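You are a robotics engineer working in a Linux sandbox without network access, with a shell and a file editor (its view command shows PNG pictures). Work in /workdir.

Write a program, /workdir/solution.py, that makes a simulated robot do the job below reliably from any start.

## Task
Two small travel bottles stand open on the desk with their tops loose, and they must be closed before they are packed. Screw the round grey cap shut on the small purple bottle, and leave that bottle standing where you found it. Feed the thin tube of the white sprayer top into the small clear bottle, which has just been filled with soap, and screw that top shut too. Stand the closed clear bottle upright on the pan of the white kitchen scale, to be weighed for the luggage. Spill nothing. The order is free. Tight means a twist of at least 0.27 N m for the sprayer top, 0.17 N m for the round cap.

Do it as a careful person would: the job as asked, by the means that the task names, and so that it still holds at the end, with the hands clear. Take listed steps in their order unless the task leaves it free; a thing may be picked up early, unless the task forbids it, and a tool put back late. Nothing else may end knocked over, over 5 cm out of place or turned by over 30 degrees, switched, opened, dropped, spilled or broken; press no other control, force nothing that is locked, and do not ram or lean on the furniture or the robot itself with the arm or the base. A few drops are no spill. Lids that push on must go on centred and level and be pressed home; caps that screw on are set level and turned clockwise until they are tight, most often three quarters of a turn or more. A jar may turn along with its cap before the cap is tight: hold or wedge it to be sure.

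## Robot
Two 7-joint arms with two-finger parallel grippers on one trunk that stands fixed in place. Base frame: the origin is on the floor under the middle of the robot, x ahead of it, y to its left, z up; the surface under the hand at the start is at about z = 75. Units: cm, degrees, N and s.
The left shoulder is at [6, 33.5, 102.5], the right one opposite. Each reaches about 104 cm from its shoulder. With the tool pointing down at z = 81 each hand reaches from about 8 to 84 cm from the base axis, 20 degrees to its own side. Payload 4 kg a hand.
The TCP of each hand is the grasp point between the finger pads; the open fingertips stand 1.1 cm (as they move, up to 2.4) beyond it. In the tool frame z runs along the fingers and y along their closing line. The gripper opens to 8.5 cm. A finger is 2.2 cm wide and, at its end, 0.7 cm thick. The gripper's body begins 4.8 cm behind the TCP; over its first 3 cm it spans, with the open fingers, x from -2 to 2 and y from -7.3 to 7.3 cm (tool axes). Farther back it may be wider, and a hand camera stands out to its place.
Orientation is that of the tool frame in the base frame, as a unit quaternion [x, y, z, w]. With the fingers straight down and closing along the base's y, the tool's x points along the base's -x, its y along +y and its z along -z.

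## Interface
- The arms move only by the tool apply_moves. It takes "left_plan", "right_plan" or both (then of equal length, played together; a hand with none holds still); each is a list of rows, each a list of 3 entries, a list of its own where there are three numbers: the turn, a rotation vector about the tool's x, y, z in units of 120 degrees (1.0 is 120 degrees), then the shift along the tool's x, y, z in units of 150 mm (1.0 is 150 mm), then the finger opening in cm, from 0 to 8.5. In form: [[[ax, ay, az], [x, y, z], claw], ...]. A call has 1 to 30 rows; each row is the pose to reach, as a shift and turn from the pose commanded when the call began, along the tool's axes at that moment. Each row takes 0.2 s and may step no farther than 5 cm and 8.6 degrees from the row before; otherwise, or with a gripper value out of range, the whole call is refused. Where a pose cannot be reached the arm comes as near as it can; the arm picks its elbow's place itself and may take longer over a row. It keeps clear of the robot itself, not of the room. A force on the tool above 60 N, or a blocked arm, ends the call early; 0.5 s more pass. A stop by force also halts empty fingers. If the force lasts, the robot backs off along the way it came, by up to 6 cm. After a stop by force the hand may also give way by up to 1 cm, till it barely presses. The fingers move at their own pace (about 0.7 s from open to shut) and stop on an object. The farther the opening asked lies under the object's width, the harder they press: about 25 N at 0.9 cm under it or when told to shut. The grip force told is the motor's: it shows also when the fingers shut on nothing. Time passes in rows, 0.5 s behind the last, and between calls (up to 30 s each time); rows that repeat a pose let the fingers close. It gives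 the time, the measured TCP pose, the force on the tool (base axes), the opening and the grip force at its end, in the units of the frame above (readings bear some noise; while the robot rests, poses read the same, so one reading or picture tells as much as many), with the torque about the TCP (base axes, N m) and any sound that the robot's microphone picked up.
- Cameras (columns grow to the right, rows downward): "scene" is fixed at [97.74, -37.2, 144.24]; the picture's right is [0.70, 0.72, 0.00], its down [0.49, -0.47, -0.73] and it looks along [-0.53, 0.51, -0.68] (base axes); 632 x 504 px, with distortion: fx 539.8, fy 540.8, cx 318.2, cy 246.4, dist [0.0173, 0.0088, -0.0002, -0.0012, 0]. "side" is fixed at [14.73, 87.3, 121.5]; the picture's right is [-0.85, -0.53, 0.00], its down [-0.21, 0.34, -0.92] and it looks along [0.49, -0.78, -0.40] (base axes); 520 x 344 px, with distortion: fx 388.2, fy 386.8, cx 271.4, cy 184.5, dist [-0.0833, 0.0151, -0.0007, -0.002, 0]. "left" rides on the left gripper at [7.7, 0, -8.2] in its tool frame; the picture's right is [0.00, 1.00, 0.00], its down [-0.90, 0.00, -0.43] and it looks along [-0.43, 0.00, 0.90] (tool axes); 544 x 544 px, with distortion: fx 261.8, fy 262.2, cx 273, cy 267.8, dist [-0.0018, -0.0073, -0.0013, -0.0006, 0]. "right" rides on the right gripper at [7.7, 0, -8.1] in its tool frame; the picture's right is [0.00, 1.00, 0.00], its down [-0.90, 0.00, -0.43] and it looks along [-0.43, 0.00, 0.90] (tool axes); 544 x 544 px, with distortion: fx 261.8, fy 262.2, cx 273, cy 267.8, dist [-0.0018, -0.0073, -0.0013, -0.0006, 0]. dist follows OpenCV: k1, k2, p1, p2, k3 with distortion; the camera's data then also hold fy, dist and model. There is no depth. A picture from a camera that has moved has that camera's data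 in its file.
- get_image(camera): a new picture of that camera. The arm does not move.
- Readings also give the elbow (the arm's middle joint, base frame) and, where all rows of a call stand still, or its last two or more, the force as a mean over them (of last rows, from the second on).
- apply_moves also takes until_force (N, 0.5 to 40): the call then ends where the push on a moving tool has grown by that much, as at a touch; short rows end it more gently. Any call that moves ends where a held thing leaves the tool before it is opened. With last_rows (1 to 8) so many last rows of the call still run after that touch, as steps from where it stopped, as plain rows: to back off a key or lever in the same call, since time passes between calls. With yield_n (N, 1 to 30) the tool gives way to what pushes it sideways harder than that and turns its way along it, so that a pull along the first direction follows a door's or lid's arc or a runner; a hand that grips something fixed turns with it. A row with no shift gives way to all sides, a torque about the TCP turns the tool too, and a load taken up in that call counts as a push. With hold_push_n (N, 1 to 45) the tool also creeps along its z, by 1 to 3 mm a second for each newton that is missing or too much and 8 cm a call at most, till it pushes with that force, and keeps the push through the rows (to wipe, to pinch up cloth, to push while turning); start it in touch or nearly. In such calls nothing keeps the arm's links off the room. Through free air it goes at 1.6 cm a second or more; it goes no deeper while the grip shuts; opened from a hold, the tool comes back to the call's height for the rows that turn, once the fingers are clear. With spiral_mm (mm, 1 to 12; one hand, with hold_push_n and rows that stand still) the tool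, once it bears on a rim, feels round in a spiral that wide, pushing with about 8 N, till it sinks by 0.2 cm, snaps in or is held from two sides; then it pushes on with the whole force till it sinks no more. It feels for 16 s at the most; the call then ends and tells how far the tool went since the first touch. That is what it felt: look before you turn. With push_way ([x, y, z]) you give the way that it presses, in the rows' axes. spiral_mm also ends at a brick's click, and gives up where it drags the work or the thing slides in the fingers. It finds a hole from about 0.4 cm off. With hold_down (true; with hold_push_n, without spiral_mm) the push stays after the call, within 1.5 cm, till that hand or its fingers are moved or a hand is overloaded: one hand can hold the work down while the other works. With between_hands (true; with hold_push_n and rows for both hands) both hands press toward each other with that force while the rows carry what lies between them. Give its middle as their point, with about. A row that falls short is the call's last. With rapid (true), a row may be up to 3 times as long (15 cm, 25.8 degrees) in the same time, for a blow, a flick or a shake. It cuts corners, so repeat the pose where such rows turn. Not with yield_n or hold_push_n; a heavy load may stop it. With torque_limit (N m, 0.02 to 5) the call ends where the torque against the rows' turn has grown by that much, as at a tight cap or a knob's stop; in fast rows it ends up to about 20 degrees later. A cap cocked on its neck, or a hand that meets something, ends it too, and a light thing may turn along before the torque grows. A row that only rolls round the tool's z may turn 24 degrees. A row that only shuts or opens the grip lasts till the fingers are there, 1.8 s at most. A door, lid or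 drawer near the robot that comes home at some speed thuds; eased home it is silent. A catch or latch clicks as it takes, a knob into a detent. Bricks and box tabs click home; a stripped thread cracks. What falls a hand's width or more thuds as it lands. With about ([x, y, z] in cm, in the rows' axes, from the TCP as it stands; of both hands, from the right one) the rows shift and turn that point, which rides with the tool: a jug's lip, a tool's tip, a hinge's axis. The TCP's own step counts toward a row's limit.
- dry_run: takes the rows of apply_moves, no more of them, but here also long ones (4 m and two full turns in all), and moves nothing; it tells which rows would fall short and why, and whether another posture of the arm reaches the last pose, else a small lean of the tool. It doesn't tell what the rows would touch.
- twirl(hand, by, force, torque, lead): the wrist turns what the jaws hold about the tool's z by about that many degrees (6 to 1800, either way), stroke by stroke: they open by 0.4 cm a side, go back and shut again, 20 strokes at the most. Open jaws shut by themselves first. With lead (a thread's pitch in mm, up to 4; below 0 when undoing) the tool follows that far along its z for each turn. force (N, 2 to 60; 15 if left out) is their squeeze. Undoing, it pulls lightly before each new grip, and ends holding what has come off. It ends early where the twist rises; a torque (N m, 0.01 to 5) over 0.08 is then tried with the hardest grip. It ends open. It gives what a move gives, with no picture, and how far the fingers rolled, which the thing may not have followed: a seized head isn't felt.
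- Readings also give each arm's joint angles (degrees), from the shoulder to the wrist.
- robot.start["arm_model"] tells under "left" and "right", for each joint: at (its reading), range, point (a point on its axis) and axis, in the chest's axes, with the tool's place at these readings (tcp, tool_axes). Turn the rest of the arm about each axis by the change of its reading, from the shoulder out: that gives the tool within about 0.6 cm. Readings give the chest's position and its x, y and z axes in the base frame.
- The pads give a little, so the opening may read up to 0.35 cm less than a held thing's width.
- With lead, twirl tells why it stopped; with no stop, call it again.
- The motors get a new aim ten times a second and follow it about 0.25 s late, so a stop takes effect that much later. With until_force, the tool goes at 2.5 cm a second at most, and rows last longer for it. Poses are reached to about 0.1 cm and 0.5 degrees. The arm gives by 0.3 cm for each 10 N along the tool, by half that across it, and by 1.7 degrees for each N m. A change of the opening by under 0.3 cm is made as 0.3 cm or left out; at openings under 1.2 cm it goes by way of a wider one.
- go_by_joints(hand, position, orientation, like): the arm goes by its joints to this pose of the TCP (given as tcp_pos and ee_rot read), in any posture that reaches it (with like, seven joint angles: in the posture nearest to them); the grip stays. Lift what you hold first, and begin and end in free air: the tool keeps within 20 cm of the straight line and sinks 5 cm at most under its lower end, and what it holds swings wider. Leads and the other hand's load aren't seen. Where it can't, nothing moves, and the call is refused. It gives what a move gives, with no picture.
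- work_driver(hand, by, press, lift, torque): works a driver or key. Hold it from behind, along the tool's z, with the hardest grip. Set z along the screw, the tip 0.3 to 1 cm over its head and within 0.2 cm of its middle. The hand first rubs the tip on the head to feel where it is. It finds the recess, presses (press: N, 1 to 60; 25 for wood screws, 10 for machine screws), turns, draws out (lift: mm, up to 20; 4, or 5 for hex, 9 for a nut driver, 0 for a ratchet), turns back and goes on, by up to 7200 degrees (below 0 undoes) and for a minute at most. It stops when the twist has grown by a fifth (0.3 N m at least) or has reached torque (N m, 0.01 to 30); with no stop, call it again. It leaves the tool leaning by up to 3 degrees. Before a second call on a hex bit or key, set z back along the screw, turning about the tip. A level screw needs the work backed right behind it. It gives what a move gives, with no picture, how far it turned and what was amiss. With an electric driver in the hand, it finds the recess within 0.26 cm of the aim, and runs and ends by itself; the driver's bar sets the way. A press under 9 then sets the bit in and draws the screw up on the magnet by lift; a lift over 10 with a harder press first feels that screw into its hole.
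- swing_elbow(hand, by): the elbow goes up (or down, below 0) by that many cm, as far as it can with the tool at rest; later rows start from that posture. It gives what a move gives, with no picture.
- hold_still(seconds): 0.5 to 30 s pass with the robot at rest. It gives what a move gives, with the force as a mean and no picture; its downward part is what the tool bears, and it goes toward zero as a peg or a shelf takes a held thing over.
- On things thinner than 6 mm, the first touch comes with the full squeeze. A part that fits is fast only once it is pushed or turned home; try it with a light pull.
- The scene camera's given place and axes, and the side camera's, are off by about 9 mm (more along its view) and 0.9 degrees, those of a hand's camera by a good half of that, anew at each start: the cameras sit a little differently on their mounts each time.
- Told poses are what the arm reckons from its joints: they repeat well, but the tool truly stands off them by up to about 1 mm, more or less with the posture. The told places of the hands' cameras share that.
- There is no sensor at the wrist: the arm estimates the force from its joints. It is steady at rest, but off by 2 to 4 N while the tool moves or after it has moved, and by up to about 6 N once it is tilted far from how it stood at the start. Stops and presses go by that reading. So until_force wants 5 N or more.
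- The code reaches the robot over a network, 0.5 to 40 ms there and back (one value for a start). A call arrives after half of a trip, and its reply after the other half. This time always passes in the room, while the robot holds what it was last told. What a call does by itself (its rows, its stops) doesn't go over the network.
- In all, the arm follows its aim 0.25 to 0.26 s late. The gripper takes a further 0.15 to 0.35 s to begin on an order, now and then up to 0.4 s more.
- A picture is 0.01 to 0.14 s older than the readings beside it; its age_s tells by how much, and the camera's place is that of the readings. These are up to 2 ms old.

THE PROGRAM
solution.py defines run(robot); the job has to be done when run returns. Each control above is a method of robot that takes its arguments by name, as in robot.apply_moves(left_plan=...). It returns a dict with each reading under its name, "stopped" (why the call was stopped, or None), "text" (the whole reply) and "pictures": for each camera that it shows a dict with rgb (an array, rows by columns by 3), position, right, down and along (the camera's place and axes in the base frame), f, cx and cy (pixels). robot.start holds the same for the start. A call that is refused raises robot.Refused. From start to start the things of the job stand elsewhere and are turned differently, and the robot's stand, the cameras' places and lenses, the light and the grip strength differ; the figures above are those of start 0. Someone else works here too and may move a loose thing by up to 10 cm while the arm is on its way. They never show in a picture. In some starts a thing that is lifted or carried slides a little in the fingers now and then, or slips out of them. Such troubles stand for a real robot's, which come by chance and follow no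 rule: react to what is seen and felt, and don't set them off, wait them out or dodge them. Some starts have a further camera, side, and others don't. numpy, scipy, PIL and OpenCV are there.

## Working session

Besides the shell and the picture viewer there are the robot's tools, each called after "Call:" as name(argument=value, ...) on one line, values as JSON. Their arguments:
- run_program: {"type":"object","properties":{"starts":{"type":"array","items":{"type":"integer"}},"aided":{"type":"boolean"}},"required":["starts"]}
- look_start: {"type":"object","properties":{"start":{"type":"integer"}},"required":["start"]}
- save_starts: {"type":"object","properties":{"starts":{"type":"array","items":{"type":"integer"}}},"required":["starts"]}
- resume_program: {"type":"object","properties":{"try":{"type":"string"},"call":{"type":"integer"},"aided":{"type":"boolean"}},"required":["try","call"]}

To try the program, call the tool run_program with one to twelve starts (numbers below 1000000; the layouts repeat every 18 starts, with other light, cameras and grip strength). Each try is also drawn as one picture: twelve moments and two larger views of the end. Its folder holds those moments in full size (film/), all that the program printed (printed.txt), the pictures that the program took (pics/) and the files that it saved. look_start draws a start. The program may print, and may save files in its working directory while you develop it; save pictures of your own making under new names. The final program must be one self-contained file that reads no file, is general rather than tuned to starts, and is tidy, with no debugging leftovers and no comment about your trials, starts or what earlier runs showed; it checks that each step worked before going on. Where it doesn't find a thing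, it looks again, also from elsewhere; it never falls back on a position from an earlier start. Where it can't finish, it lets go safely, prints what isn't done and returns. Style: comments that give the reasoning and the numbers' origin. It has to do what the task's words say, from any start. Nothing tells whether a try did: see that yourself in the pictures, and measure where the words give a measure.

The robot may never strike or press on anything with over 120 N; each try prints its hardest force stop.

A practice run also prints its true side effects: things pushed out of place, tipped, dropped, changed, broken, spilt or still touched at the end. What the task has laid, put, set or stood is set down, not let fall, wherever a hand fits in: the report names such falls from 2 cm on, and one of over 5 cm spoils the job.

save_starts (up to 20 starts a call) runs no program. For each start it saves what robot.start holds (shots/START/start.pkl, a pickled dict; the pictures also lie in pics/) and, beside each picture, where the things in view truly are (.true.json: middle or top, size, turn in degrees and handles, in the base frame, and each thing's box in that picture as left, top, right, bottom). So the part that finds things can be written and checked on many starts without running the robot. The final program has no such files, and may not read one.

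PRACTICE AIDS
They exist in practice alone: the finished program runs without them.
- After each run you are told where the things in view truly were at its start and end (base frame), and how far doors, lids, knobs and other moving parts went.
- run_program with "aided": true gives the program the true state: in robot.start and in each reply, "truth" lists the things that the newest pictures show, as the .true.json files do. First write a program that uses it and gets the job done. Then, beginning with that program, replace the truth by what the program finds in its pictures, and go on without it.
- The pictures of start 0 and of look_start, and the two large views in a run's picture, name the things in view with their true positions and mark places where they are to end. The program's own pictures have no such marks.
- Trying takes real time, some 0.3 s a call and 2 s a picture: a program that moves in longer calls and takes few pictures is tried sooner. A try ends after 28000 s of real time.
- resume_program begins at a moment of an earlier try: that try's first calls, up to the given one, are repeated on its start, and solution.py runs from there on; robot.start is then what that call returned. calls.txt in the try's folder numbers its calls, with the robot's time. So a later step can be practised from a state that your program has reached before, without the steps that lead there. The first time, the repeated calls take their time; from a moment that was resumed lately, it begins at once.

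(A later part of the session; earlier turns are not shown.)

```bash
cd /workdir; cat src/p3a_core.py src/p3_see.py
```

```text
# ------------------------------------------------------------------------------------------------
# Outlines and pictures
# ------------------------------------------------------------------------------------------------
# An outline is an array with a row for each sample: a point (3), the edge's direction there (3),
# a radius, and the normal (3) of a face that must be turned to the camera for the edge to show,
# or zeros. With a radius the edge is the silhouette of a rod that runs through the point.

NEAR, FAR = 1, -1


def line(a, b, count, radius=0.0):
    a, b = np.array(a, float), np.array(b, float)
    parts = (np.arange(count)[:, None] + 0.5) / count
    return np.hstack([a + parts * (b - a), np.tile([*unit(b - a), radius, 0, 0, 0], (count, 1))])


def wall(radius, low, high, count):
    """Both sides of a cylinder round the z axis."""
    return np.vstack([line((0, 0, low), (0, 0, high), count, r) for r in (radius, -radius)])


def ring(radius, height, count, part=0, rounding=0.0):
    """A circle round the z axis: all of it, or its NEAR or FAR part."""
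    a = (np.arange(count) + 0.5) * 2 * np.pi / count
    out = np.column_stack([np.cos(a), np.sin(a), 0 * a])
    return np.hstack([(radius - rounding) * out + (height - rounding) * UP, np.cross(UP, out),
                      np.full((count, 1), rounding), part * out])


def frame(length, width, middle, count, corner):
    """The sides of a level rectangle, short of its corners."""
    x, y = np.array([length / 2, 0, 0]), np.array([0, width / 2, 0])
    return np.vstack([line(middle + s * a - b + corner * unit(b), middle + s * a + b - corner * unit(b), count)
                      for a, b in ((x, y), (y, x)) for s in (1, -1)])


def moved(outline, pose):
    p, R = pose
    return np.hstack([outline[:, :3] @ R.T + p, outline[:, 3:6] @ R.T, outline[:, 6:7], outline[:, 7:] @ R.T])


def circles(radius, heights, count=10):
    """Bare points round the z axis."""
    return np.vstack([ring(radius, z, count)[:, :3] for z in heights])


def packed(*layers):
    """Layers of values between -2.5 and 2.5 as one image of bytes; a survey keeps over a hundred."""
    return np.clip(np.dstack(layers) * 50 + 128.5, 0, 255).astype(np.uint8)


def sample(image, u, v):
    """A packed image's values at many places; 0 outside it."""
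    # remap takes at most 32767 rows at a time.
    values = [cv2.remap(image, u[i:i + 30000], v[i:i + 30000], cv2.INTER_LINEAR, borderValue=(128,) * 3)
              for i in range(0, len(u), 30000)]
    return (np.concatenate(values) - np.float32(128)) / 50


def blurred(image, sigma):
    return cv2.GaussianBlur(image, (0, 0), sigma)


def ramp(x, none, full):
    return np.clip((x - none) / (full - none), 0, 1)


def pale(light, red, blue):
    return ramp(np.abs(red), 0.25, 0.12) * ramp(np.abs(blue), 0.22, 0.12) * ramp(light, -1.3, -0.8)


# How far a pixel has a tint, from its green and from its red and blue against its green, all three
# as logarithms and with the white desk at 0. The limits lie between the things' own colours and
# those round them: the purple label has a blue of 0.3, the grey cap of 0.04, the mat a red of 1.5.
TINTS = {
    "pale": pale,
    "lilac": lambda light, red, blue: pale(light, red, blue) * ramp(blue - red / 4, -0.01, 0.05),
    "violet": lambda light, red, blue: ramp(blue, 0.08, 0.2) * ramp(red, 0.5, 0.3) * ramp(light, -1.6, -1.3),
    "soap": lambda light, red, blue: ramp(blue, 0.0, -0.1) * ramp(light, -0.2, -0.45) * ramp(red, 1.3, 0.9),
    "dark": lambda light, red, blue: ramp(light, -0.6, -1.1)}


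class View:
    """A picture of a hand's camera, freed of distortion."""

    def __init__(self, picture, tool, opening):
        self.focal, self.centre = np.array([picture["f"], picture["fy"]]), np.array([picture["cx"], picture["cy"]])
        lens = np.vstack([np.column_stack([np.diag(self.focal), self.centre]), UP])
        self.rgb = cv2.undistort(np.asarray(picture["rgb"]), lens, np.asarray(picture["dist"], float))
        self.told = self.camera = Pose(np.array(picture["position"], float), Rotation.from_matrix(
            np.column_stack([picture[axis] for axis in ("right", "down", "along")])).as_matrix())
        self.tool, self.opening = tool, opening
        self.free = np.zeros(self.rgb.shape[:2], bool)
        self.free[6:-6, 6:-6] = True
        self.fields = {}

    def pixels(self, points):
        local = (points - self.camera.p) @ self.camera.R
        return local[..., :2] / np.maximum(local[..., 2:], 1) * self.focal + self.centre

    def settle(self, mount, white):
        """Shift the camera to where it truly sits on the hand, and blank the hand's own fingers."""
        self.camera, self.white = shifted(self.told, self.tool.R @ mount), white
        self.blank(self.tool, box_points(hand_boxes(self.opening)[:4], 2))

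    def blank_finger(self, tool, opening):
        """Blank the nearer finger of the other hand; its farther one is behind what it holds."""
        fingers = box_points(hand_boxes(opening)[:3], 2).reshape(2, -1, 3)
        self.blank(tool, fingers[int((self.camera.p - tool.p) @ tool.R[:, 1] < 0)])

    def blank(self, tool, boxes):
        """Leave out of account what boxes hide, given by their corners in that tool's frame."""
        hidden = np.zeros(self.free.shape, np.uint8)
        for corners in boxes.reshape(-1, 8, 3):
            corners = self.pixels(corners @ tool.R.T + tool.p)
            cv2.fillConvexPoly(hidden, cv2.convexHull(corners.astype(np.int32)), 1)
        self.free[cv2.dilate(hidden, np.ones((5, 5), np.uint8)) > 0] = False
        self.fields = {}

    def edges(self, sigma):
        """Per pixel the edge's strength as a vector at twice its angle, and whether the view is free.

        Taking away a wider blur drops the soft shadows; dividing by the neighbourhood makes the
        faint edge of a grey cap on the desk count about as much as a bold one.
        """
        if sigma not in self.fields:
            image = np.sqrt(self.rgb.astype(np.float32) + 8) @ np.float32([[1, 1, 1], [1, -1, 1], [1, 0, -2]])
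            image = blurred(image, sigma) - blurred(image, 3 * sigma)
            gx, gy = (cv2.Sobel(image, -1, *way, scale=sigma / 8) for way in ((1, 0), (0, 1)))
            grain = np.median((gx * gx + gy * gy)[self.free][::7], axis=0) + np.float32([0.06, 0.02, 0.03]) ** 2
            xx, yy, xy = ((a * b) @ (1 / grain) for a, b in ((gx, gx), (gy, gy), (gx, gy)))
            around = blurred(xx + yy, 2.5 * sigma) + 12
            gain = self.free / np.sqrt(around * (xx + yy + 12))
            self.fields[sigma] = packed((xx - yy) * gain, 2 * xy * gain, self.free)
        return self.fields[sigma]

    def tint(self, name):
        """Per pixel how far it has that tint, and whether the view is free."""
        if name not in self.fields:
            red, light, blue = np.moveaxis(np.log(blurred(self.rgb.astype(np.float32), 1.2) + 8) - self.white, 2, 0)
            self.fields[name] = packed(TINTS[name](light, red - light, blue - light) * self.free, self.free)
        return self.fields[name]

    def trace(self, outline, poses):
        """Where the outline falls for each of the poses: column, row, the edge's direction, and if it shows."""
        R = (self.camera.R.T @ poses.R).astype(np.float32)
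        origin = ((poses.p - self.camera.p) @ self.camera.R).astype(np.float32)
        outline = outline.astype(np.float32)
        (x, y, z), (a, b, c), (k, l, m) = (np.moveaxis(R @ outline[:, i:i + 3].T, -2, 0) for i in (0, 3, 7))
        x, y, z = x + origin[:, :1], y + origin[:, 1:2], z + origin[:, 2:]
        n = np.array([y * c - z * b, z * a - x * c, x * b - y * a])     # across both the ray and the edge
        radius = outline[:, 6]
        aside = (n * n).sum(0) - radius ** 2        # a rod that is seen end on has no silhouette
        reach = radius / np.sqrt(np.maximum(aside, 1e-2))
        x, y, z = x + reach * n[0], y + reach * n[1], z + reach * n[2]
        shows = (z > 1) & (x * k + y * l + z * m <= 0) & (aside > 3 * radius ** 2)
        z = np.maximum(z, 1)
        x, y = x / z, y / z
        u, v = (np.float32(f) * w + np.float32(middle) for f, w, middle in zip(self.focal, (x, y), self.centre))
        return u, v, a - x * c, b - y * c, shows

    def match(self, outline, poses, sigma):
        """For each pose and sample: how well the picture has that edge there, and how much it counts."""
        u, v, du, dv, shows = self.trace(outline, poses)
        field = sample(self.edges(sigma), u, v)
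        fit = ((dv * dv - du * du) * field[..., 0] - 2 * du * dv * field[..., 1]) / (du * du + dv * dv + 1e-9)
        return fit * shows, field[..., 2] * shows

    def shade(self, points, poses, name):
        """The same for the tint at bare points."""
        pixels = self.pixels(points @ np.swapaxes(poses.R, 1, 2) + poses.p[:, None]).astype(np.float32)
        return np.moveaxis(sample(self.tint(name), pixels[..., 0], pixels[..., 1]), 2, 0)


def evidence(views, samples, poses, kind):
    """The mean fit over all views of an outline (kind: its blur) or of points (kind: their tint).

    What is hardly in view counts for less.
    """
    total, count = np.zeros(len(poses.p)), np.full(len(poses.p), 0.5 * len(samples))
    size = np.linalg.norm(samples[:, :3], axis=1).max()
    for view in views:
        local = (poses.p - view.camera.p) @ view.camera.R
        near = np.flatnonzero(np.abs(local[:, :2]).max(1) < local[:, 2] + size)      # the lens takes in 45 degrees
        compare = view.shade if kind in TINTS else view.match
        for part in np.array_split(near, len(near) // 2000 + 1) if len(near) else ():
            fit, weight = compare(samples, Pose(poses.p[part], poses.R[part]), kind)
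            total[part] += fit.sum(1)
            count[part] += weight.sum(1)
    return total / count


def climb(score, seeds, spread, rounds, tries=60):
    """Improve each seed (a row of numbers) by trying others round it, ever closer. Gives them and their scores."""
    random = np.random.default_rng(0)
    for k in range(rounds):
        steps = random.uniform(-1, 1, (tries, seeds.shape[1])) * spread * 0.6 ** k
        steps[0] = 0
        trials = seeds[:, None] + steps
        scores = score(trials.reshape(-1, seeds.shape[1])).reshape(len(seeds), tries)
        seeds = trials[np.arange(len(seeds)), scores.argmax(1)]
    return seeds, scores.max(1)


def distinct(rows, scores, apart, count):
    """Indices of the best rows whose places lie apart."""
    scores, chosen = scores.copy(), []
    while len(chosen) < count and scores.max() > -np.inf:
        chosen.append(scores.argmax())
        scores[np.linalg.norm(rows[:, :2] - rows[chosen[-1], :2], axis=1) < apart] = -np.inf
    return chosen


# ------------------------------------------------------------------------------------------------
# Seeing
# ------------------------------------------------------------------------------------------------

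NEARBY = 14.0           # how far from its last place a thing is sought: someone may move it by 10


def lattice(*axes):
    return np.stack(np.meshgrid(*axes, indexing="ij"), -1).reshape(-1, len(axes))


def pad_outline(opening):
    """The edges of the finger pads that the hand's own camera sees, in the tool frame."""
    half, tip = opening / 2, fingertip(opening)
    return np.vstack([edge for s in (1, -1) for edge in (
        line((0.6, s * (half + 0.12), tip - 0.5), (0.6, s * (half + 0.55), tip - 0.5), 5, -s * 0.5),
        line((-0.5, s * half, tip), (0.5, s * half, tip), 5),
        line((-1.1, s * half, tip - 3.4), (-1.1, s * half, tip - 0.7), 8),
        line((1.1, s * (half + 0.65), tip - 1.1), (1.1, s * (half + 0.65), tip - 0.5), 3),
        line((-1.1, s * (half + 0.1), tip - 3.75), (-1.1, s * (half + 0.4), tip - 3.75), 2))])


def tinted(views, thing, poses):
    """How well the thing's colours show at each of the poses."""
    return sum(weight * evidence(views, points, poses, tint) for points, tint, weight in thing.spots)


def bare_desk(views):
    """Those of the places within easy reach that show as white desk with a hand's width round them."""
    places = lattice(np.arange(44.0, 68.0, 4.0), np.arange(-32.0, 33.0, 4.0), [DESK])
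    around = np.vstack([circles(6.0, [0], 16), circles(3.0, [0], 6)])
    return list(places[evidence(views, around, Pose(places, np.tile(np.eye(3), (len(places), 1, 1))), "pale") > 0.8])


def freedoms(shifts, turns=()):
    """Rows of a shift (cm) and a rotation vector (degrees): how far a pose may be off, either way."""
    return np.array([[*shift, 0, 0, 0] for shift in shifts] + [[0, 0, 0, *vector] for vector in turns])


def snap(views, outline, pose, free, pivot, doubt=0.05):
    """The pose within those freedoms at which the views best show the outline, and how well they do.

    Turns go about the pivot. Using a freedom to the full costs doubt, so what does not show stays put.
    """
    def poses(rows):
        twists = rows @ free
        turns = turn(twists[:, 3:])
        return Pose(pivot + twists[:, :3] + turns @ (pose.p - pivot), turns @ pose.R)

    def score(sigma):
        return lambda rows: evidence(views, outline, poses(rows), sigma) - doubt * (rows ** 2).sum(1)

    count = len(free)
    rows = np.random.default_rng(0).uniform(-1, 1, (2 * 5 ** count + 200, count))
    rows *= np.linspace(0.3, 1.0, len(rows))[:, None] ** 0.5
    rows, scores = climb(score(2.2), rows[np.argsort(-score(2.2)(rows))[:16]], np.full(count, 0.35), 4, 25 * count)
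    rows, scores = climb(score(1.2), rows, np.full(count, 0.1), 3, 15 * count)
    best = poses(rows[[scores.argmax()]])
    return Pose(best.p[0], best.R[0]), evidence(views, outline, best, 1.2)[0] * (1 + 0.5 / len(views))


def anchor(view, bottle, outline):
    """Shift the view's camera so that it sees the held bottle just where that is thought to be.

    What is then measured in the view is measured against the bottle, and the camera's errors cancel.
    """
    ray = unit(bottle.place + 6.0 * UP - view.camera.p)
    across = unit(np.cross(ray, view.camera.R[:, 1]))
    free = freedoms([0.6 * across, 0.6 * np.cross(ray, across)])
    seen, _ = snap([view], outline, bottle.pose, free, bottle.place)
    view.camera = shifted(view.camera, bottle.place - seen.p)


class Eyes:
    """Finds things with the hands' cameras; the fixed ones are too far off to show a clear bottle well."""

    def __init__(self, link, scale):
        self.link, self.scale = link, scale
        self.cameras = {}       # for each hand: how far its camera sits off its told place, and its white
        self.doubts = []        # things and the places where a close look did not bear them out

    def shoot(self, hand):
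        view = View(self.link.robot.get_image(camera=hand.side)["pictures"][hand.side], hand.pose, hand.opening)
        if hand.side in self.cameras:
            view.settle(*self.cameras[hand.side])
        return view

    def calibrate(self, hand, views):
        """The cameras sit about 0.5 off their told places; the hand's own pads show by how much."""
        if hand.side in self.cameras or not views:
            return
        mount = np.zeros(3)
        for reach, count, sigma in ((1.7, 23, 2.0), (0.3, 11, 1.0), (0.08, 9, 1.0)):
            mounts = mount + lattice(*[np.linspace(-reach, reach, count)] * 3)
            fits = np.zeros(len(mounts))
            for view in views:
                pads = Pose(view.tool.p - mounts @ view.tool.R.T, view.tool.R[None])
                fits += view.match(pad_outline(view.opening), pads, sigma)[0].mean(1)
            mount = mounts[fits.argmax()]
        # The desk is the brightest thing without a colour of its own.
        colours = np.log(np.vstack([view.rgb[::4, ::4].reshape(-1, 3) for view in views]).astype(np.float32) + 8)
        colours = colours[np.ptp(colours, axis=1) < 0.35]
        white = np.median(colours[colours[:, 1] >= np.percentile(colours[:, 1], 70)], axis=0)
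        self.cameras[hand.side] = (mount, white)
        for view in views:
            view.settle(mount, white)

    # ---- things at rest

    def resting(self, thing, rows):
        return thing.resting(rows, None if thing is self.scale else self.scale)

    def score(self, thing, views, rows, outline, sigma):
        """How well the views together show the thing with that outline at each of the rows (x, y, yaw)."""
        poses = self.resting(thing, rows)
        return evidence(views, outline, poses, sigma) + tinted(views, thing, poses)

    def verdict(self, thing, views, row, luck=0.0):
        """The same for one row, where each view may be off by 0.3: the cameras are not known better.

        luck is what a wrong place may gain by chance in one view; over more views it evens out.
        """
        slack = np.linspace(-0.3, 0.3, 7)
        poses, total, count = self.resting(thing, row + lattice(slack, slack, [0])), 0.0, 0.0
        for view in views:
            fit, weight = (part.sum(1) for part in view.match(thing.outline, poses, 1.0))
            total, count = total + fit.max(), count + weight[fit.argmax()]
        size, colours = len(thing.outline), tinted(views, thing, self.resting(thing, row[None]))[0]
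        return (total - luck * size) / max(count, 0.75 * size) + colours

    def refine(self, thing, views, rows, sketch):
        """From rows in steps of 0.5 to the best rows near those that the sketch fits best."""
        rows = rows[distinct(rows, self.score(thing, views, rows, sketch[::2], 2.2), 1.0, 5 + len(rows) // 120)]
        spread = np.array([0.5, 0.5, 0.5 * thing.yaw_per_cm])
        rows, _ = climb(lambda rows: self.score(thing, views, rows, thing.outline, 1.8), rows, spread, 3)
        return climb(lambda rows: self.score(thing, views, rows, thing.outline, 1.0), rows, spread / 3, 4, 30)

    def nearby(self, thing, views):
        """The best row within about 1.5 of where the thing is thought to be."""
        steps = np.linspace(-1.5, 1.5, 9)
        rows = thing.row(thing.pose) + lattice(steps, steps, np.unique(steps * 0.6 * thing.yaw_per_cm))
        rows, scores = self.refine(thing, views, rows, thing.outline)
        return rows[scores.argmax()]

    def doubted(self, thing, row):
        return sum(other is thing and np.linalg.norm(place - row[:2]) < 1.0 for other, place in self.doubts)

    def search(self, thing, views, others):
        """The best row for the thing in its circle, clear of the others, and its verdict."""
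        places = lattice(np.arange(28.0, 102.0, 0.5), np.arange(-52.0, 62.0, 0.5), [0.0])     # all that is looked at
        places = places[np.linalg.norm(places[:, :2] - thing.circle[0], axis=1) < thing.circle[1]]
        for other in others:
            if other is not self.scale:
                places = places[np.linalg.norm(places[:, :2] - other.place[:2], axis=1) > other.radius + 0.5]
        if len(thing.yaws) > 1:     # its first spots do not hang on the yaw, and rule out most places
            points, tint, _ = thing.spots[0]
            places = places[evidence(views, points, self.resting(thing, places), tint) > 0.25]
        rows = (places[:, None] + np.outer(thing.yaws, UP)).reshape(-1, 3)
        if not len(rows):
            return None, 0.0
        parts = np.array_split(rows, len(thing.yaws))
        rough = np.concatenate([self.score(thing, views, part, thing.sketch[::3], 3.0) for part in parts])
        rows, _ = self.refine(thing, views, rows[np.argsort(-rough)[:20000]], thing.sketch)
        verdicts = [self.verdict(thing, views, row, luck=0.25) for row in rows]
        best = np.argmax([verdict - 0.08 * self.doubted(thing, row) for row, verdict in zip(rows, verdicts)])
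        note("search", thing.name, rows[best].round(2), np.sort(verdicts)[::-1][:3].round(2), err(thing, rows[best]))
        return rows[best], verdicts[best]

    def find(self, things, views, leniency):
        """Give each thing its pose, or None where the views do not show it."""
        for thing in things:
            if thing.pose is not None:
                thing.forget(NEARBY)
        for thing in things:
            row, verdict = self.search(thing, views, [other for other in things if other.pose is not None])
            # In a small circle little else looks like it, so less proof will do.
            if verdict > thing.FOUND * leniency * (0.75 if thing.circle[1] <= NEARBY else 1.0):
                thing.pose = thing.lying(row, None if thing is self.scale else self.scale)

    def confirm(self, thing, views, insist=True):
        """Check in the last view that the thing is still where it was, and place it better from all.

        A place that was doubted before and then found again by a search needs less proof.
        """
        was, row = thing.row(thing.pose), self.nearby(thing, views)
        verdict = self.verdict(thing, views[-1:], row)
        note("confirm", thing.name, "%.2f" % verdict, (row - was).round(2), err(thing, row))
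        if verdict > thing.STILL_THERE - 0.1 * self.doubted(thing, was):
            thing.pose = thing.lying(row, None if thing is self.scale else self.scale)
        elif insist:
            self.doubts.append((thing, was[:2]))
            raise Setback(f"the {thing.name} is not where it was")

    # ---- things in a hand

    def sight_stood(self, hand):
        """Place the bottle that the hand has just shut on: the pads have centred it between them."""
        bottle, tool = hand.held, hand.pose
        across = tool.R[:, 1]
        along = unit(np.cross(across, UP))
        pose = shifted(bottle.pose, -((bottle.place - tool.p) @ across) * across)
        seen, _ = snap([self.shoot(hand)], bottle.outline, pose, freedoms([0.6 * along, 0.3 * across]), pose.p)
        bottle.pose = shifted(pose, ((seen.p - pose.p) @ along) * along)
        hand.in_hand = seen_from(tool, bottle.pose)
        note("stood", err(bottle, bottle.place))

    def sight_carried(self, hand):
        """See whether the bottle has slid or tipped between the pads."""
        pose, _ = self.held_pose(hand.held.outline, self.shoot(hand), None, hand.in_hand)
        note("carried", (seen_from(hand.pose, pose).p - hand.in_hand.p).round(2), pose.R[:, 2].round(2))
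        hand.in_hand = seen_from(hand.pose, pose)

    def pair(self, *hands):
        """The views of two hands that work together, each without the other's finger."""
        views = [self.shoot(hand) for hand in hands]
        for view, other in zip(views, hands[::-1]):
            view.blank_finger(other.pose, other.opening)
        return views

    def sight_top(self, hand, holder):
        """Measure the top in the hand against the bottle in the holder."""
        own, beside = self.pair(hand, holder)
        for view in (own, beside):
            anchor(view, holder.held, holder.held.outline)
        pose, fit = self.held_pose(hand.held.in_air, own, beside, hand.in_hand)
        note("top", "%.2f" % fit, (seen_from(hand.pose, pose).p - hand.in_hand.p).round(2), pose.R[:, 2].round(2), err2(hand.held, holder.held, pose))
        if fit < 0.3:       # a top whose outline is met scores about twice that
            raise Setback(f"the {hand.held.name} does not sit in the fingers as it should")
        hand.in_hand = seen_from(hand.pose, pose)

    def held_pose(self, outline, own, beside, in_hand):
        """Where the thing in the hand is, and how well it shows; it can slide and tip between the pads.

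        The hand's own view tells little along its line of sight; the view from beside adds that.
        """
        pose, hinge = carried(own.tool, in_hand), own.tool.R[:, 1]
        pads = own.tool.p + own.tool.R[:, 2]
        ray = unit(np.cross(np.cross(hinge, pads - own.camera.p), hinge))
        across = np.cross(ray, hinge)
        if beside is None:
            return snap([own], outline, pose, freedoms([1.2 * across, 0.6 * ray], [12 * hinge]), pads, 0.1)
        pose, _ = snap([own], outline, pose, freedoms([1.0 * across, 0.4 * hinge], [2.0 * ray]), pads)
        pose, _ = snap([own, beside], outline, pose, freedoms([1.2 * ray], [12 * hinge]), pads)
        free = freedoms([0.25 * across, 0.25 * hinge, 0.25 * ray], [2.0 * hinge, 2.0 * ray])
        return snap([own, beside], outline, pose, free, pose.p + 2.0 * pose.R[:, 2], 0.02)
```

```bash
cd /workdir; cat src/dev_tail.py; cat build.sh; ls dev; cat dev/mc.py | head -250
```

```text
# ---- development wrapper
import builtins, pickle, time, traceback
TRUTH={}; TAG=['']; META=[]
def note(*a):
    with open("log.txt","a") as f: builtins.print(*a,file=f)
def print(*a):
    note('##',*a); builtins.print(*a)
def tagof():
    import sys
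    f=sys._getframe(2); names=[]
    while f and len(names)<4:
        n=f.f_code.co_name
        if n not in('shoot','<listcomp>','call'): names.append(n)
        f=f.f_back
    return ' '.join(names[:2])
def dbg(job,holder,bottle):
    if not AIDED[0]: return ''
    job.link.robot._r and job.link.robot.take(job.link.robot._r.get_image(camera=holder.side)); META.append(None)
    A,B=(TRUTH[n] for n in (("round cap","cooling lotion bottle") if bottle is job.purple else ("sprayer top","travel spray bottle")))
    return 'rel %.0f bot %.0f tilt %d z %.1f'%(wrap(A["yaw"]-B["yaw"]),B["yaw"],B["tilt"],A["centre"][2])
AIDED=[False]
NAMES={'purple bottle':'cooling lotion bottle','clear bottle':'travel spray bottle','round cap':'round cap'}
def true_pose(T,thing):
    if thing.name=='sprayer top':
        a=unit(T['sprayer button']['axis']); return np.array(T['clear sprayer hood']['centre'])+1.9*a,a
    if thing.name=='kitchen scale': return np.array(T['kitchen scale pan']['top'])-[1.8,0,1.8],np.array([0.,0,1])
    t=T[NAMES[thing.name]]; h={'round cap':1.55,'purple bottle':3.75,'clear bottle':3.9}[thing.name]
    return np.array(t['centre'])-[0,0,h],UP
def err(thing,row):
    if not AIDED[0]: return ''
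    try: p,a=true_pose(TRUTH,thing)
    except KeyError: return '?'
    if thing.name=='kitchen scale': p=np.array(TRUTH['kitchen scale tare button']['centre'])
    return 'err %s'%(row[:2]-p[:2]).round(2)+(' %.0f'%wrap(row[2]-azimuth_of(a)) if thing.name=='sprayer top' else '')
def err2(top,bottle,pose):
    if not AIDED[0]: return ''
    p,a=true_pose(TRUTH,top); b,_=true_pose(TRUTH,bottle); e=pose.p-bottle.place-(p-b)
    return 'err %s tip %s'%(e.round(2),(e+6.65*(pose.R[:,2]-a))[:2].round(2))
class Spy:
    def state(s):
        j=s.job
        return dict(poses={t.name:t.pose and tuple(t.pose) for t in j.things},capped={b.name:b.capped for b in(j.purple,j.clear)},held={h.side:h.held and (h.held.name,tuple(h.in_hand)) for h in j.hands})
    def __init__(s,robot): s._r=robot; s.start=robot.start; s.Refused=robot.Refused; s.last=robot.start; s.n=0; s.seen={}; s.take(robot.start); s.job=None
    def take(s,r):
        for t in r.get('truth') or []: TRUTH[t['name']]=t
    def __getattr__(s,name):
        f=getattr(s._r,name)
        def call(**kw):
            try: r=f(**kw)
            except s.Refused as e:
                note('REFUSED',str(e)[:60],*[np.round(v) for k,v in kw.items() if k in('position','like')]); raise
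            s.n+=1
            if name=='get_image':
                s.take(r)
                p=r['pictures'][kw['camera']]
                META.append(dict(n=s.n,cam=kw['camera'],tag=tagof(),pic={k:v for k,v in p.items() if k!='rgb'},truth=dict(TRUTH),state=s.state(),read={k:v for k,v in s.last.items() if k not in('pictures','text','truth')}))
                if r.get('truth') and s.job: s.watch({t['name'] for t in r['truth']})
                return r
            s.last=r
            hs=[h for h in('left','right') if h+'_plan' in kw or kw.get('hand')==h]
            ex=' '.join(x for x in r['text'].split('\n') if not x.startswith(('left','right','chest','t:')))[:160]
            note('%d t%.0f'%(s.n,r['t']),name[:2],*['%s n%d p%s q%s o%.2f/%.0f F%s'%(h[0],len(kw.get(h+'_plan',[])),np.round(r[h+'_tcp_pos'],1),np.round(r[h+'_joint angles']).astype(int),r[h+'_opening'],r[h+'_finger_force'],np.round(r[h+'_wrist_force']).astype(int)) for h in hs],r['stopped'] or '',ex)
            return r
        return call
    def watch(s,names):
        j=s.job
        for th,n in((j.purple,'cooling lotion bottle'),(j.clear,'travel spray bottle'),(j.cap,'round cap'),(j.sprayer,'clear sprayer hood'),(j.scale,'kitchen scale pan')):
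            t=TRUTH.get(n)
            if not t or n not in names: continue
            p=np.array(t.get('centre') or t.get('top')); h=next((h for h in j.hands if h.held is th),None)
            key=(h.side if h else None)
            if h: p=(p-h.pose.p)@h.pose.R
            old=s.seen.get(n)
            if old and old[0]==key and np.linalg.norm(old[1]-p)<0.35: continue
            if old and old[0]==key: note('   WATCH',n,'in',key,old[1].round(2),'->',p.round(2),'tilt',t.get('tilt'),'yaw',t.get('yaw'))
            s.seen[n]=(key,p)
def run(robot):
    AIDED[0]=bool(robot.start.get('truth')); spy=Spy(robot); job=Job(spy); spy.job=job; t0=time.time()
    try: job.run()
    except Exception: print(traceback.format_exc()[-900:])
    note('END real %.0f cpu %.0f'%(time.time()-t0,time.process_time()))
    pickle.dump(META,open('meta.pkl','wb'))
#!/bin/bash
cd /workdir/src
case $1 in
 stub) cat p0_head.py p1_arm.py p3a_core.py p2_things.py stub_eyes.py p4_plan.py p5_job.py dev_tail.py > ../solution.py;;
 dev) cat p0_head.py p1_arm.py p3a_core.py p2_things.py p3_see.py p4_plan.py p5_job.py dev_tail.py > ../solution.py;;
 final) cat p0_head.py p1_arm.py p3a_core.py p2_things.py p3_see.py p4_plan.py p5_job.py | grep -v '^ *note(' > ../solution.py;;
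esac
python -m py_compile ../solution.py
bare.py
base.py
c1.py
c2.py
c3.py
c4.py
cal.pkl
cand.py
cand2.py
cand3.py
d1.py
d2.py
d3.py
d4.py
data.py
e1.py
e10.py
e11.py
e2.py
e3.py
e4.py
e5.py
e6.py
e7.py
e8.py
e9.py
ed.py
f1.py
f2.py
f3.py
f4.py
final_v3.py
final_v4.py
final_v5.py
g1.py
g2.py
g2s.py
h1.py
inject.py
k1.py
k10.py
k11.py
k12.py
k13.py
k2.py
k2s.py
k3.py
k4.py
k5.py
k6.py
k7.py
k8.py
k9.py
kin.py
lv.py
m1.py
m2.py
mc.py
mc_drop.txt
mc_move.txt
mc_plain.txt
mont.py
r1.py
rf.py
rp.py
s1.py
s2.py
see.py
tplan.py
tr.py
truecal.pkl
unused.py
w2.py
w3.py
why.png
why.py
x_sp.py
x_tol.py
x_tw.py
import os; os.environ['OPENBLAS_NUM_THREADS']='1'
import pickle,numpy as np,time,sys,traceback,builtins,copy
exec(''.join(open(f'/workdir/src/{f}.py').read() for f in('p0_head','p1_arm','p3a_core','p2_things','p3_see','p4_plan','p5_job')))
START=pickle.load(open('/workdir/shots/0/start.pkl','rb')); START.pop('pictures',None)
LOG=[]
def note(*a): pass
def print(*a): LOG.append(' '.join(map(str,a)).replace('Trouble in ','').replace('closing the ','').replace(' where it was found',''))
class FakeEyes:
    def __init__(s,link,scale): s.R=link.robot; s.doubts=[]; s.scale=scale
    def shoot(s,hand): pass
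    def calibrate(s,*a): pass
    def find(s,things,views,len_):
        for t in things:
            if t.pose is not None: t.forget(NEARBY)
            p=s.R.T.get(t)
            if p is not None and t not in s.R.on and np.linalg.norm(t.row(p)[:2]-t.circle[0])<t.circle[1]: t.pose=noisy(t,p,s.scale,.15)
    def confirm(s,t,views,insist=True):
        p=s.R.T[t]
        if np.linalg.norm(p.p-t.place)>1.6:
            if insist: raise Setback(f'the {t.name} is not where it was')
        else: t.pose=noisy(t,p,s.scale,.07)
    def sight_stood(s,hand): hand.held.pose=Pose(s.R.T[hand.held].p,np.eye(3)); hand.in_hand=seen_from(hand.pose,hand.held.pose)
    def sight_carried(s,hand): pass
    def sight_top(s,hand,holder): hand.in_hand=seen_from(hand.pose,s.R.T[hand.held])
Eyes=FakeEyes
OFF=np.zeros(3)
def bare_desk(views):
    P=lattice(np.arange(44.0, 68.0, 4.0), np.arange(-32.0, 33.0, 4.0), [DESK]); Q=P-OFF
    return list(P[(Q[:,0]>44.5)&(Q[:,0]<64)&(Q[:,1]>-33)])
NG=np.random.default_rng(0)
def noisy(t,p,scale,e):
    q=t.lying((t.row(p)+NG.normal(size=3)*[e,e,e*.5*t.yaw_per_cm])*[1,1,t.yaw_per_cm>0],None); q.p[2]=p.p[2]; return q
TARGET={}
_g=Job.grasp
def _grasp(j,hand,thing,plan): TARGET[hand.side]=thing; _g(j,hand,thing,plan)
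Job.grasp=_grasp
class Fake:
    class Refused(Exception): pass
    def __init__(s):
        s.start=copy.deepcopy(START); s.C={h:Chain(START,h) for h in('left','right')}
        s.q={h:s.C[h].at.astype(float) for h in s.C}; s.o={h:8.5 for h in s.C}; s.att={h:None for h in s.C}; s.T={}; s.on={}; s.turned={}; s.n=0; s.hits={}; s.event=None
    def pose(s,h): t=s.C[h].forward(s.q[h][None])[0]; return Pose(t.p[0],t.R[0])
    def reply(s,**k):
        r=dict(stopped=None,**k) if 'stopped' not in k else k; s.n+=1
        if s.n>3000: raise RuntimeError('endless')
        for h in s.C:
            p=s.pose(h); r.update({h+'_tcp_pos':p.p,h+'_ee_rot':Rotation.from_matrix(p.R).as_quat(),h+'_joint angles':s.q[h],h+'_opening':s.o[h]})
        return r
    def follow(s,h):
        P=s.pose(h)
        if s.att[h]: t,loc=s.att[h]; s.T[t]=carried(P,loc)
        for top,b in s.on.items(): s.T[top]=carried(s.T[b],top.seat)
        mine=s.att[h] and s.att[h][0]
        for t,p in s.T.items():
            if t is mine or s.on.get(t) is mine and mine or np.linalg.norm(p.p-P.p)>35: continue
            hull=circles(t.radius,np.linspace(.5,t.mouth,8)) if isinstance(t,Bottle) else t.hull
            pts=hull@p.R.T+p.p; g=box_gaps(hand_boxes(s.o[h]+(.9 if (getattr(t,'top',0) is mine or getattr(t,'top',0) in s.on or t in s.on or t is TARGET.get(h)) else 0)),(pts-P.p)@P.R).min()
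            if isinstance(mine,Bottle): a=s.T[mine].p; near=pts[pts[:,2]>a[2]+.1]; g=min(g,np.linalg.norm(near[:,:2]-a[:2],axis=1).min(initial=9)-mine.radius)
            if g<=0: s.hits.setdefault((h[0],t.name),s.n)
    def go_by_joints(s,hand,position,orientation,like):
        q,miss=s.C[hand].solve(Pose(np.array([position]),Rotation.from_quat(orientation).as_matrix()[None]),np.array([like]),8)
        if miss[0]>.5: raise s.Refused('no way')
        for x in np.linspace(s.q[hand],q[0],6)[1:]: s.q[hand]=x; s.follow(hand)
        if s.event and s.event(s,hand): return s.reply(stopped='the thing left the tool')
        return s.reply()
    def grip(s,h,o):
        P=s.pose(h)
        if o>s.o[h]+.05:
            s.o[h]=o
            if s.att[h]:
                t=s.att[h][0]; s.att[h]=None; p=s.T[t]
                b=next((b for b in s.T if isinstance(b,Bottle) and b.top is t and np.linalg.norm(p.p-s.T[b].p-t.seat.p)<.6),None)
                if b: s.on[t]=b; s.turned[t]=0
                else:
                    new=t.lying(t.row(p),s.scale())
                    if np.linalg.norm(new.p-p.p)>1: LOG.append('FALL %s %.1f'%(t.name,np.linalg.norm(new.p-p.p)))
                    s.T[t]=new
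        elif o<s.o[h]-.05 and not s.att[h]:
            if o==0 and h in TARGET:
                for x in np.linspace(s.o[h],2*TARGET[h].radius,5): s.o[h]=max(x,3.05); s.follow(h)
            s.o[h]=o; c=P.p+1.2*P.R[:,2]; best=None
            for t,p in s.T.items():
                if isinstance(t,Scale): continue
                lo,hi=(1,6) if isinstance(t,Bottle) else (1,3) if isinstance(t,Cap) else (-3,0)
                d=np.linalg.norm(p.p+np.linspace(lo,hi,9)[:,None]*p.R[:,2]-c,axis=1).min()
                if d<1.6 and (not best or d<best[0]): best=(d,t)
            if best and o<2*best[1].radius:
                t=best[1]; s.o[h]=2*t.radius
                if t not in s.on: s.att[h]=(t,seen_from(P,s.T[t]))
    def scale(s):
        t=next(t for t in s.T if isinstance(t,Scale)); c=Scale(); c.pose=s.T[t]; return c
    def apply_moves(s,until_force=None,**k):
        (name,rows),=k.items(); h=name[:-5]; P=s.pose(h); assert 1<=len(rows)<=30
        for w,d,o in rows:
            goal=Pose(P.p+P.R@d*15,P.R@turn(np.array(w)*120))
            s.q[h]=s.C[h].solve(stacked([goal]),s.q[h][None],6)[0][0]; s.grip(h,o); s.follow(h)
            if until_force and s.att[h]:
                t=s.att[h][0]; p=s.T[t].p
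                if isinstance(t,Bottle): z=floor_under(p,s.scale(),t.radius)
                else: z=max([s.T[b].p[2]+t.seat.p[2] for b in s.T if isinstance(b,Bottle) and np.linalg.norm(s.T[b].p[:2]-p[:2])<1]+[0])
                if p[2]<z:
                    s.q[h]=s.C[h].solve(stacked([shifted(goal,(z-p[2])*UP)]),s.q[h][None],6)[0][0]; s.follow(h); return s.reply(stopped='touch')
        if s.event and s.event(s,h): return s.reply(stopped='the thing left the tool')
        return s.reply()
    def twirl(s,hand,by,force,torque,lead):
        s.grip(hand,s.o[hand]+1.3); c=s.pose(hand).p; t=min(s.on,key=lambda t:np.linalg.norm(s.T[t].p-c))
        r=min(by,t.THREAD-s.turned[t]); s.turned[t]+=r; P=s.pose(hand); s.o[hand]=2*t.radius+1.3
        for a in np.linspace(0,r,6): s.q[hand]=s.C[hand].solve(stacked([Pose(P.p,P.R@turn([0,0,a]))]),s.q[hand][None],4)[0][0]
        return s.reply(**{'fingers rolled':r,'stopped':'twist' if r<by else None})
def clear_of(t,pose,T,gap=0.6):
    hull=lambda t,p:(t.hull@p.R.T+p.p)[:,:2]
    for o,p in T.items():
        if o is t: continue
        for a,pa,b,pb in((t,pose,o,p),(o,p,t,pose)):
            if isinstance(a,Scale):
                c=Scale(); c.pose=pa
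                if c.covers(b.hull@pb.R.T+pb.p,gap).any(): return False
        if np.linalg.norm(hull(t,pose)[:,None]-hull(o,p),axis=2).min()<gap or np.linalg.norm(pose.p[:2]-p.p[:2])<2.5: return False
    return True
def trial(seed,mode):
    g=np.random.default_rng(seed); LOG.clear(); R=Fake(); j=Job(R); off=np.r_[g.choice([-5,0,5],2),0]; T=R.T; OFF[:]=off; NG.bit_generator.state=np.random.default_rng(seed).bit_generator.state
    T[j.cap]=j.cap.lying(off+[52,-12,0],None); T[j.sprayer]=j.sprayer.lying(off+[67.5,-5.5,56],None)
    for t,gen in((j.scale,lambda:[min(49.4,g.uniform(38,75)),g.uniform(-1,37),0]),(j.purple,lambda:[g.uniform(41,65),g.uniform(-35,30),0]),(j.clear,lambda:[g.uniform(69,85),g.uniform(-26,15),0])):
        while True:
            p=t.lying(off+gen(),None)
            if clear_of(t,p,T): T[t]=p; break
    if mode=='l14':
        OFF[:]=off=np.array([0,-5.,0])
        for t,r in((j.cap,[52,-17,0]),(j.sprayer,[66.22,-19.65,200]),(j.scale,[49.4,4.6,0]),(j.purple,[62.7,-18.2,0]),(j.clear,[74.6,-29,0])): T[t]=t.lying(np.array(r,float),None)
    if mode=='near':
        b=[j.purple,j.purple,j.clear][seed%3]; t=[j.sprayer,j.cap,j.sprayer][seed%3]
        for _ in range(999):
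            p=b.lying(t.row(T[t])*[1,1,0]+g.uniform(2.8,5.5)*heading(g.uniform(0,360)),None)
            if clear_of(b,p,T,.15): T[b]=p; break
    desc=' '.join('%s%s'%(t.name[:2],t.row(T[t]).round()[:2].astype(int)) for t in j.things)
    home=[T[j.purple].p]; what=['']
    def shove(t,far,yaw):
        for _ in range(99):
            p=t.lying(t.row(T[t])+far*heading(g.uniform(0,360))+[0,0,yaw*g.uniform(-1,1)],None)
            if clear_of(t,p,T) and 40<p.p[0]-off[0]<85 and p.p[1]-off[1]>-35: T[t]=p; break
        else: T[t]=t.lying(t.row(T[t]),None)
        what[0]+=' %s->%s'%(t.name,t.row(T[t]).round())
    if mode=='move':
        victim=j.things[g.integers(5)]
        def ev(R,h):
            if R.n>24 and R.att[h] is None and np.linalg.norm(R.pose(h).p-T[victim].p)<22 and victim not in R.on and not any(a and a[0] is victim for a in R.att.values()):
                R.event=None; shove(victim,g.uniform(4,10),0 if victim is j.scale else 40); home[0]=T[j.purple].p if victim is j.purple else home[0]
        R.event=ev
    if mode=='drop':
        victim=j.things[g.integers(2,5)]
        def ev(R,h):
            if R.att[h] and R.att[h][0] is victim and T[victim].p[2]>75.8+1.5*isinstance(victim,Top) and g.random()<.4:
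                R.event=None; R.att[h]=None; R.o[h]=0; shove(victim,g.uniform(0,12) if isinstance(victim,Top) else .5,180); return True
        R.event=ev
    t0=time.process_time()
    try: j.run()
    except Exception: LOG.append(traceback.format_exc()[-700:])
    ok=all(R.turned.get(t)==t.THREAD for t in(j.cap,j.sprayer)) and np.linalg.norm(T[j.purple].p-home[0])<1.5 and np.linalg.norm(T[j.clear].p-R.scale().pan)<3.5 and not any(R.att.values())
    return ok,'%d %s n%d %.0fs %s%s %s %s'%(seed,'ok' if ok else 'FAIL',R.n,time.process_time()-t0,desc,what[0],R.hits or '',LOG or ''),bool(R.hits or len(LOG)>(mode!='plain'))
if __name__=='__main__':
    import multiprocessing as mp,functools
    mode=sys.argv[1]; seeds=range(int(sys.argv[2]),int(sys.argv[3])) if sys.argv[2][0]!=',' else [int(x) for x in sys.argv[2][1:].split(',')]; n=0
    with mp.Pool(2) as P:
        for ok,text,odd in P.imap(functools.partial(trial,mode=mode),seeds):
            n+=ok
            if odd or not ok or len(seeds)<9: builtins.print(text[:900],flush=True)
    builtins.print(n,'of',len(seeds))
```

```bash
cd /workdir; ls runs/039_start148 runs/039_start148/pics | head -30; sed -n 1,110p runs/039_start148/calls.txt | cut -c1-200
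```

```text
runs/039_start148:
calls.txt
film
film.png
pics
printed.txt
solution.py

runs/039_start148/pics:
000_left.json
000_left.png
000_right.json
000_right.png
000_scene.json
000_scene.png
000_side.json
000_side.png
007_left.json
007_left.png
011_left.json
011_left.png
013_left.json
013_left.png
016_left.json
016_left.png
018_left.json
018_left.png
020_left.json
020_left.png
027_right.json
1 3.5 s go_by_joints
2 6.9 s go_by_joints
3 12.0 s go_by_joints
4 17.0 s go_by_joints
5 17.0 s get_image
6 19.1 s go_by_joints
7 21.0 s go_by_joints
8 21.0 s get_image
9 23.2 s go_by_joints
10 23.2 s get_image
11 25.7 s go_by_joints
12 25.7 s get_image
13 27.1 s go_by_joints
14 27.1 s get_image
15 29.2 s go_by_joints
16 29.2 s get_image
17 32.6 s go_by_joints
18 35.6 s go_by_joints
19 38.2 s go_by_joints
20 40.8 s go_by_joints
21 40.8 s get_image
22 42.8 s go_by_joints
23 44.7 s go_by_joints
24 44.7 s get_image
25 47.0 s go_by_joints
26 47.0 s get_image
27 49.3 s go_by_joints
28 49.4 s get_image
29 50.9 s go_by_joints
30 50.9 s get_image
31 53.0 s go_by_joints
32 53.0 s get_image
33 78.3 s apply_moves
34 81.2 s go_by_joints
35 84.3 s go_by_joints
36 86.5 s go_by_joints
37 88.8 s go_by_joints
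38 91.2 s go_by_joints
39 91.2 s get_image
40 92.6 s apply_moves
41 92.6 s get_image
42 94.0 s apply_moves
43 94.0 s get_image
44 95.6 s apply_moves
45 95.6 s get_image
46 96.8 s apply_moves
47 99.5 s go_by_joints
48 99.6 s get_image
49 101.2 s apply_moves
50 101.2 s get_image
51 102.1 s apply_moves
52 102.2 s get_image
53 103.9 s apply_moves
54 105.2 s apply_moves
55 106.5 s apply_moves
56 107.4 s apply_moves
57 108.7 s apply_moves
58 110.2 s apply_moves
59 111.3 s apply_moves
60 113.2 s go_by_joints
61 114.9 s go_by_joints
62 117.0 s go_by_joints
63 119.1 s go_by_joints
64 121.0 s go_by_joints
65 122.9 s go_by_joints
66 123.0 s get_image
67 125.0 s go_by_joints
68 126.9 s go_by_joints
69 126.9 s get_image
70 129.2 s go_by_joints
71 129.2 s get_image
72 131.5 s go_by_joints
73 131.6 s get_image
74 133.1 s go_by_joints
75 133.1 s get_image
76 135.2 s go_by_joints
77 135.2 s get_image
78 136.7 s apply_moves
79 139.7 s go_by_joints
80 142.7 s go_by_joints
81 145.3 s go_by_joints
82 147.9 s go_by_joints
83 147.9 s get_image
84 150.0 s go_by_joints
85 151.9 s go_by_joints
86 151.9 s get_image
87 154.2 s go_by_joints
88 154.2 s get_image
89 156.5 s go_by_joints
90 156.5 s get_image
91 158.7 s go_by_joints
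92 158.7 s get_image
93 160.8 s go_by_joints
94 160.8 s get_image
95 170.9 s apply_moves
96 174.7 s go_by_joints
97 177.7 s go_by_joints
98 180.0 s go_by_joints
99 182.4 s go_by_joints
100 184.7 s go_by_joints
101 184.8 s get_image
102 186.3 s apply_moves
103 186.3 s get_image
104 187.5 s apply_moves
105 187.5 s get_image
106 188.9 s apply_moves
107 188.9 s get_image
108 190.3 s apply_moves
109 193.2 s go_by_joints
110 193.2 s get_image
```

```bash
cd /workdir; ls runs | wc -l; grep -l "left the tool" runs/*/printed.txt | while read f; do echo "$f: $(grep -m3 'left the tool' $f | cut -c1-130 | tr '\n' '|')"; done; cat dev/inject.py | head -60
```

```text
114
runs/015_start14/printed.txt: Setback: the right arm was stopped: stopped (right hand): the held thing left the tool; the commanded pose is now the measured one|
runs/032_start11/printed.txt: Trouble in closing the purple bottle where it was found: the right arm was stopped: the thing left the tool|
runs/032_start3/printed.txt: Trouble in closing the purple bottle where it was found: the right arm was stopped: the thing left the tool|
runs/032_start4/printed.txt: Trouble in closing the purple bottle where it was found: the right arm was stopped: the thing left the tool|
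runs/034_start77/printed.txt: Trouble in closing the clear bottle: the right arm was stopped: stopped (right hand): the held thing left the tool; the commanded |
runs/039_start146/printed.txt: Trouble in closing the clear bottle: the right hand was stopped: stopped in row 5 (right hand): the held thing left the tool; the |
runs/039_start148/printed.txt: Trouble in closing the purple bottle: the right hand was stopped: stopped in row 5 (right hand): the held thing left the tool; the|
runs/039_start149/printed.txt: Trouble in closing the clear bottle: the right arm was stopped: stopped (right hand): the held thing left the tool; the commanded |

# ---- injected slips (development only)
_plain=Spy.__getattr__
def _inj(s,name):
    f=_plain(s,name)
    def call(**kw):
        r=f(**kw); j=s.job
        if name in('go_by_joints','apply_moves') and j and not s.__dict__.get('done'):
            k=int(s.start['pictures']['scene']['f']*1000); victim={'c':j.cap,'s':j.sprayer,'b':j.clear}[VICTIMS[k%len(VICTIMS)]]
            h=next((h for h in j.hands if h.held is victim),None)
            if h and r[h.side+'_tcp_pos'][2]>(80.2 if victim is j.clear else 84) and (victim is j.clear or name=='go_by_joints' or k//7%2):
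                s.done=True; print('INJECT',victim.name,np.round(r[h.side+'_tcp_pos']),'told',k//14%2)
                s._r.apply_moves(**{h.side+'_plan':[[[0,0,0],[0,0,0],r[h.side+'_opening']+0.8]]*3})
                r=dict(s._r.apply_moves(**{h.side+'_plan':[[[0,0,0],[0,0,0],0]]}))
                if k//14%2: r['stopped']='the thing left the tool'
        return r
    return call
Spy.__getattr__=_inj
```

```bash
cd /workdir; cat dev/rf.py | head -60; cat dev/mont.py; ls runs/039_start148/pics | grep png | sed -n 20,45p | tr '\n' ' '; cat runs/039_start148/pics/007_left.json | head -c 900; ls runs/039_start149/pics | grep png | tr '\n' ' '
```

```text
# replay from an unaided run's pictures
import os; os.environ['OPENBLAS_NUM_THREADS']='1'
import sys,glob,json,pickle,time
exec(''.join(open(f'/workdir/src/{f}.py').read() for f in('p0_head','p1_arm','p3a_core','p2_things','p3_see')))
def note(*a): print(*a)
def err(*a): return ''
class N:
    def __init__(s,n): s.side=n
def cam(j): return Pose(np.array(j['position']),np.column_stack([j[a] for a in('right','down','along')]))
S0=pickle.load(open('/workdir/shots/0/start.pkl','rb'))
MOUNT={h:seen_from(Pose(np.array(S0[h+'_tcp_pos']),Rotation.from_quat(S0[h+'_ee_rot']).as_matrix()),cam(S0['pictures'][h])) for h in('left','right')}
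def fview(f,opening=8.51):
    j=json.load(open(f[:-4]+'.json')); j['rgb']=cv2.imread(f)[:,:,::-1].copy(); h='left' if 'left' in f else 'right'
    c=cam(j); R=Rotation.from_matrix(c.R@MOUNT[h].R.T).as_matrix(); v=View(j,Pose(c.p-R@MOUNT[h].p,R),opening); v.side=h; v.file=f; return v
def files(run): return [p for p in sorted(glob.glob(f'/workdir/runs/{run}/pics/*.png'),key=lambda p:int(os.path.basename(p).split('_')[0])) if not os.path.basename(p).startswith('000_')]
class W:
    def __init__(s,run,n=12):
        s.cap,s.sprayer,s.scale=Cap(),Sprayer(),Scale(); s.purple,s.clear=purple_bottle(s.cap),clear_bottle(s.sprayer)
        s.things=[s.scale,s.purple,s.clear,s.sprayer,s.cap]; s.eyes=Eyes(None,s.scale)
        s.views=[fview(f) for f in files(run)[:n]]
        for h in('left','right'): s.eyes.calibrate(N(h),[v for v in s.views[:12] if v.side==h])
        for v in s.views: v.settle(*s.eyes.cameras[v.side])
import sys,cv2,numpy as np
def mont(ims,out,cols=3,size=None):
    ims=[cv2.imread(i) if isinstance(i,str) else i for i in ims]
    H=max(i.shape[0] for i in ims); W=max(i.shape[1] for i in ims)
    rows=(len(ims)+cols-1)//cols
    M=np.zeros((H*rows,W*cols,3),np.uint8)
    for k,i in enumerate(ims):
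        r,c=divmod(k,cols); M[r*H:r*H+i.shape[0],c*W:c*W+i.shape[1]]=i
    if size: M=cv2.resize(M,None,fx=size,fy=size,interpolation=cv2.INTER_CUBIC if size>1 else cv2.INTER_AREA)
    cv2.imwrite(out,M)
if __name__=='__main__':
    mont(sys.argv[3:],sys.argv[1],int(sys.argv[2]))
056_left.png 060_right.png 062_right.png 065_right.png 082_left.png 085_left.png 088_left.png 090_left.png 092_left.png 094_left.png 102_right.png 105_right.png 108_right.png 110_right.png 112_right.png 114_right.png 123_left.png 125_left.png 127_left.png 129_left.png 133_right.png 135_right.png 137_right.png 144_right.png 145_left.png 228_left.png {"position": [46.1, 25.89, 101.13], "right": [-0.0061, -1.0, -0.0032], "down": [-0.9352, 0.0046, 0.3541], "along": [-0.3541, 0.0052, -0.9352], "f": 261.8, "cx": 273.0, "cy": 267.8, "fy": 262.2, "dist": [-0.0018, -0.0073, -0.0013, -0.0006, 0], "model": "radial", "age_s": 0.08}000_left.png 000_right.png 000_scene.png 000_side.png 008_left.png 012_left.png 014_left.png 017_left.png 019_left.png 021_left.png 028_right.png 032_right.png 034_right.png 036_right.png 039_right.png 041_right.png 051_left.png 053_left.png 055_left.png 057_left.png 061_right.png 064_right.png 066_right.png 072_right.png 073_left.png 101_left.png 110_right.png 112_right.png 114_right.png 116_right.png 120_right.png 127_right.png 135_left.png 137_left.png 139_left.png 142_left.png 147_right.png 149_right.png 151_right.png 165_left.png 169_left.png 171_left.png 173_left.png 175_left.png 177_left.png 184_right.png 187_right.png 189_right.png 191_right.png 193_right.png 196_right.png 202_left.png 207_left.png 209_left.png 212_left.png 215_left.png 217_left.png 219_left.png 224_right.png 230_right.png 232_right.png 235_right.png 237_right.png 239_right.png 241_right.png 248_left.png 250_left.png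 252_left.png 255_left.png 272_left.png 275_left.png 278_left.png 280_left.png 282_left.png 284_left.png 290_right.png 293_right.png 296_right.png 298_right.png 300_right.png 302_right.png 308_left.png 313_left.png 315_left.png 318_left.png 320_left.png 322_left.png 324_left.png 330_right.png 335_right.png 337_right.png 340_right.png 342_right.png 344_right.png 346_right.png 352_left.png 355_left.png 357_left.png 359_left.png 361_left.png 363_left.png 369_right.png 372_right.png 374_right.png 376_right.png 378_right.png 380_right.png 386_left.png 391_left.png 393_left.png 396_left.png 398_left.png 400_left.png 402_left.png 407_right.png 413_right.png 415_right.png 418_right.png 420_right.png 422_right.png 424_right.png 430_left.png 433_left.png 435_left.png 437_left.png 439_left.png 441_left.png 446_right.png 449_right.png 451_right.png 453_right.png 455_right.png 458_right.png 463_left.png 468_left.png 470_left.png 473_left.png 475_left.png 477_left.png 480_left.png 485_right.png 490_right.png 492_right.png 495_right.png 497_right.png 499_right.png 501_right.png 507_left.png 510_left.png 512_left.png 514_left.png 516_left.png 518_left.png 523_right.png 526_right.png 528_right.png 530_right.png 532_right.png 534_right.png 540_left.png 545_left.png 547_left.png 550_left.png 552_left.png 554_left.png 556_left.png 561_right.png 567_right.png 569_right.png 572_right.png 574_right.png 576_right.png 578_right.png 583_left.png 586_left.png 588_left.png 590_left.png 592_left.png 594_left.png 600_right.png 603_right.png 605_right.png 607_right.png 609_right.png 611_right.png 616_left.png 621_left.png 623_left.png 627_left.png 629_left.png 631_left.png 633_left.png 638_right.png 643_right.png 645_right.png 648_right.png 650_right.png 652_right.png 654_right.png 
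```

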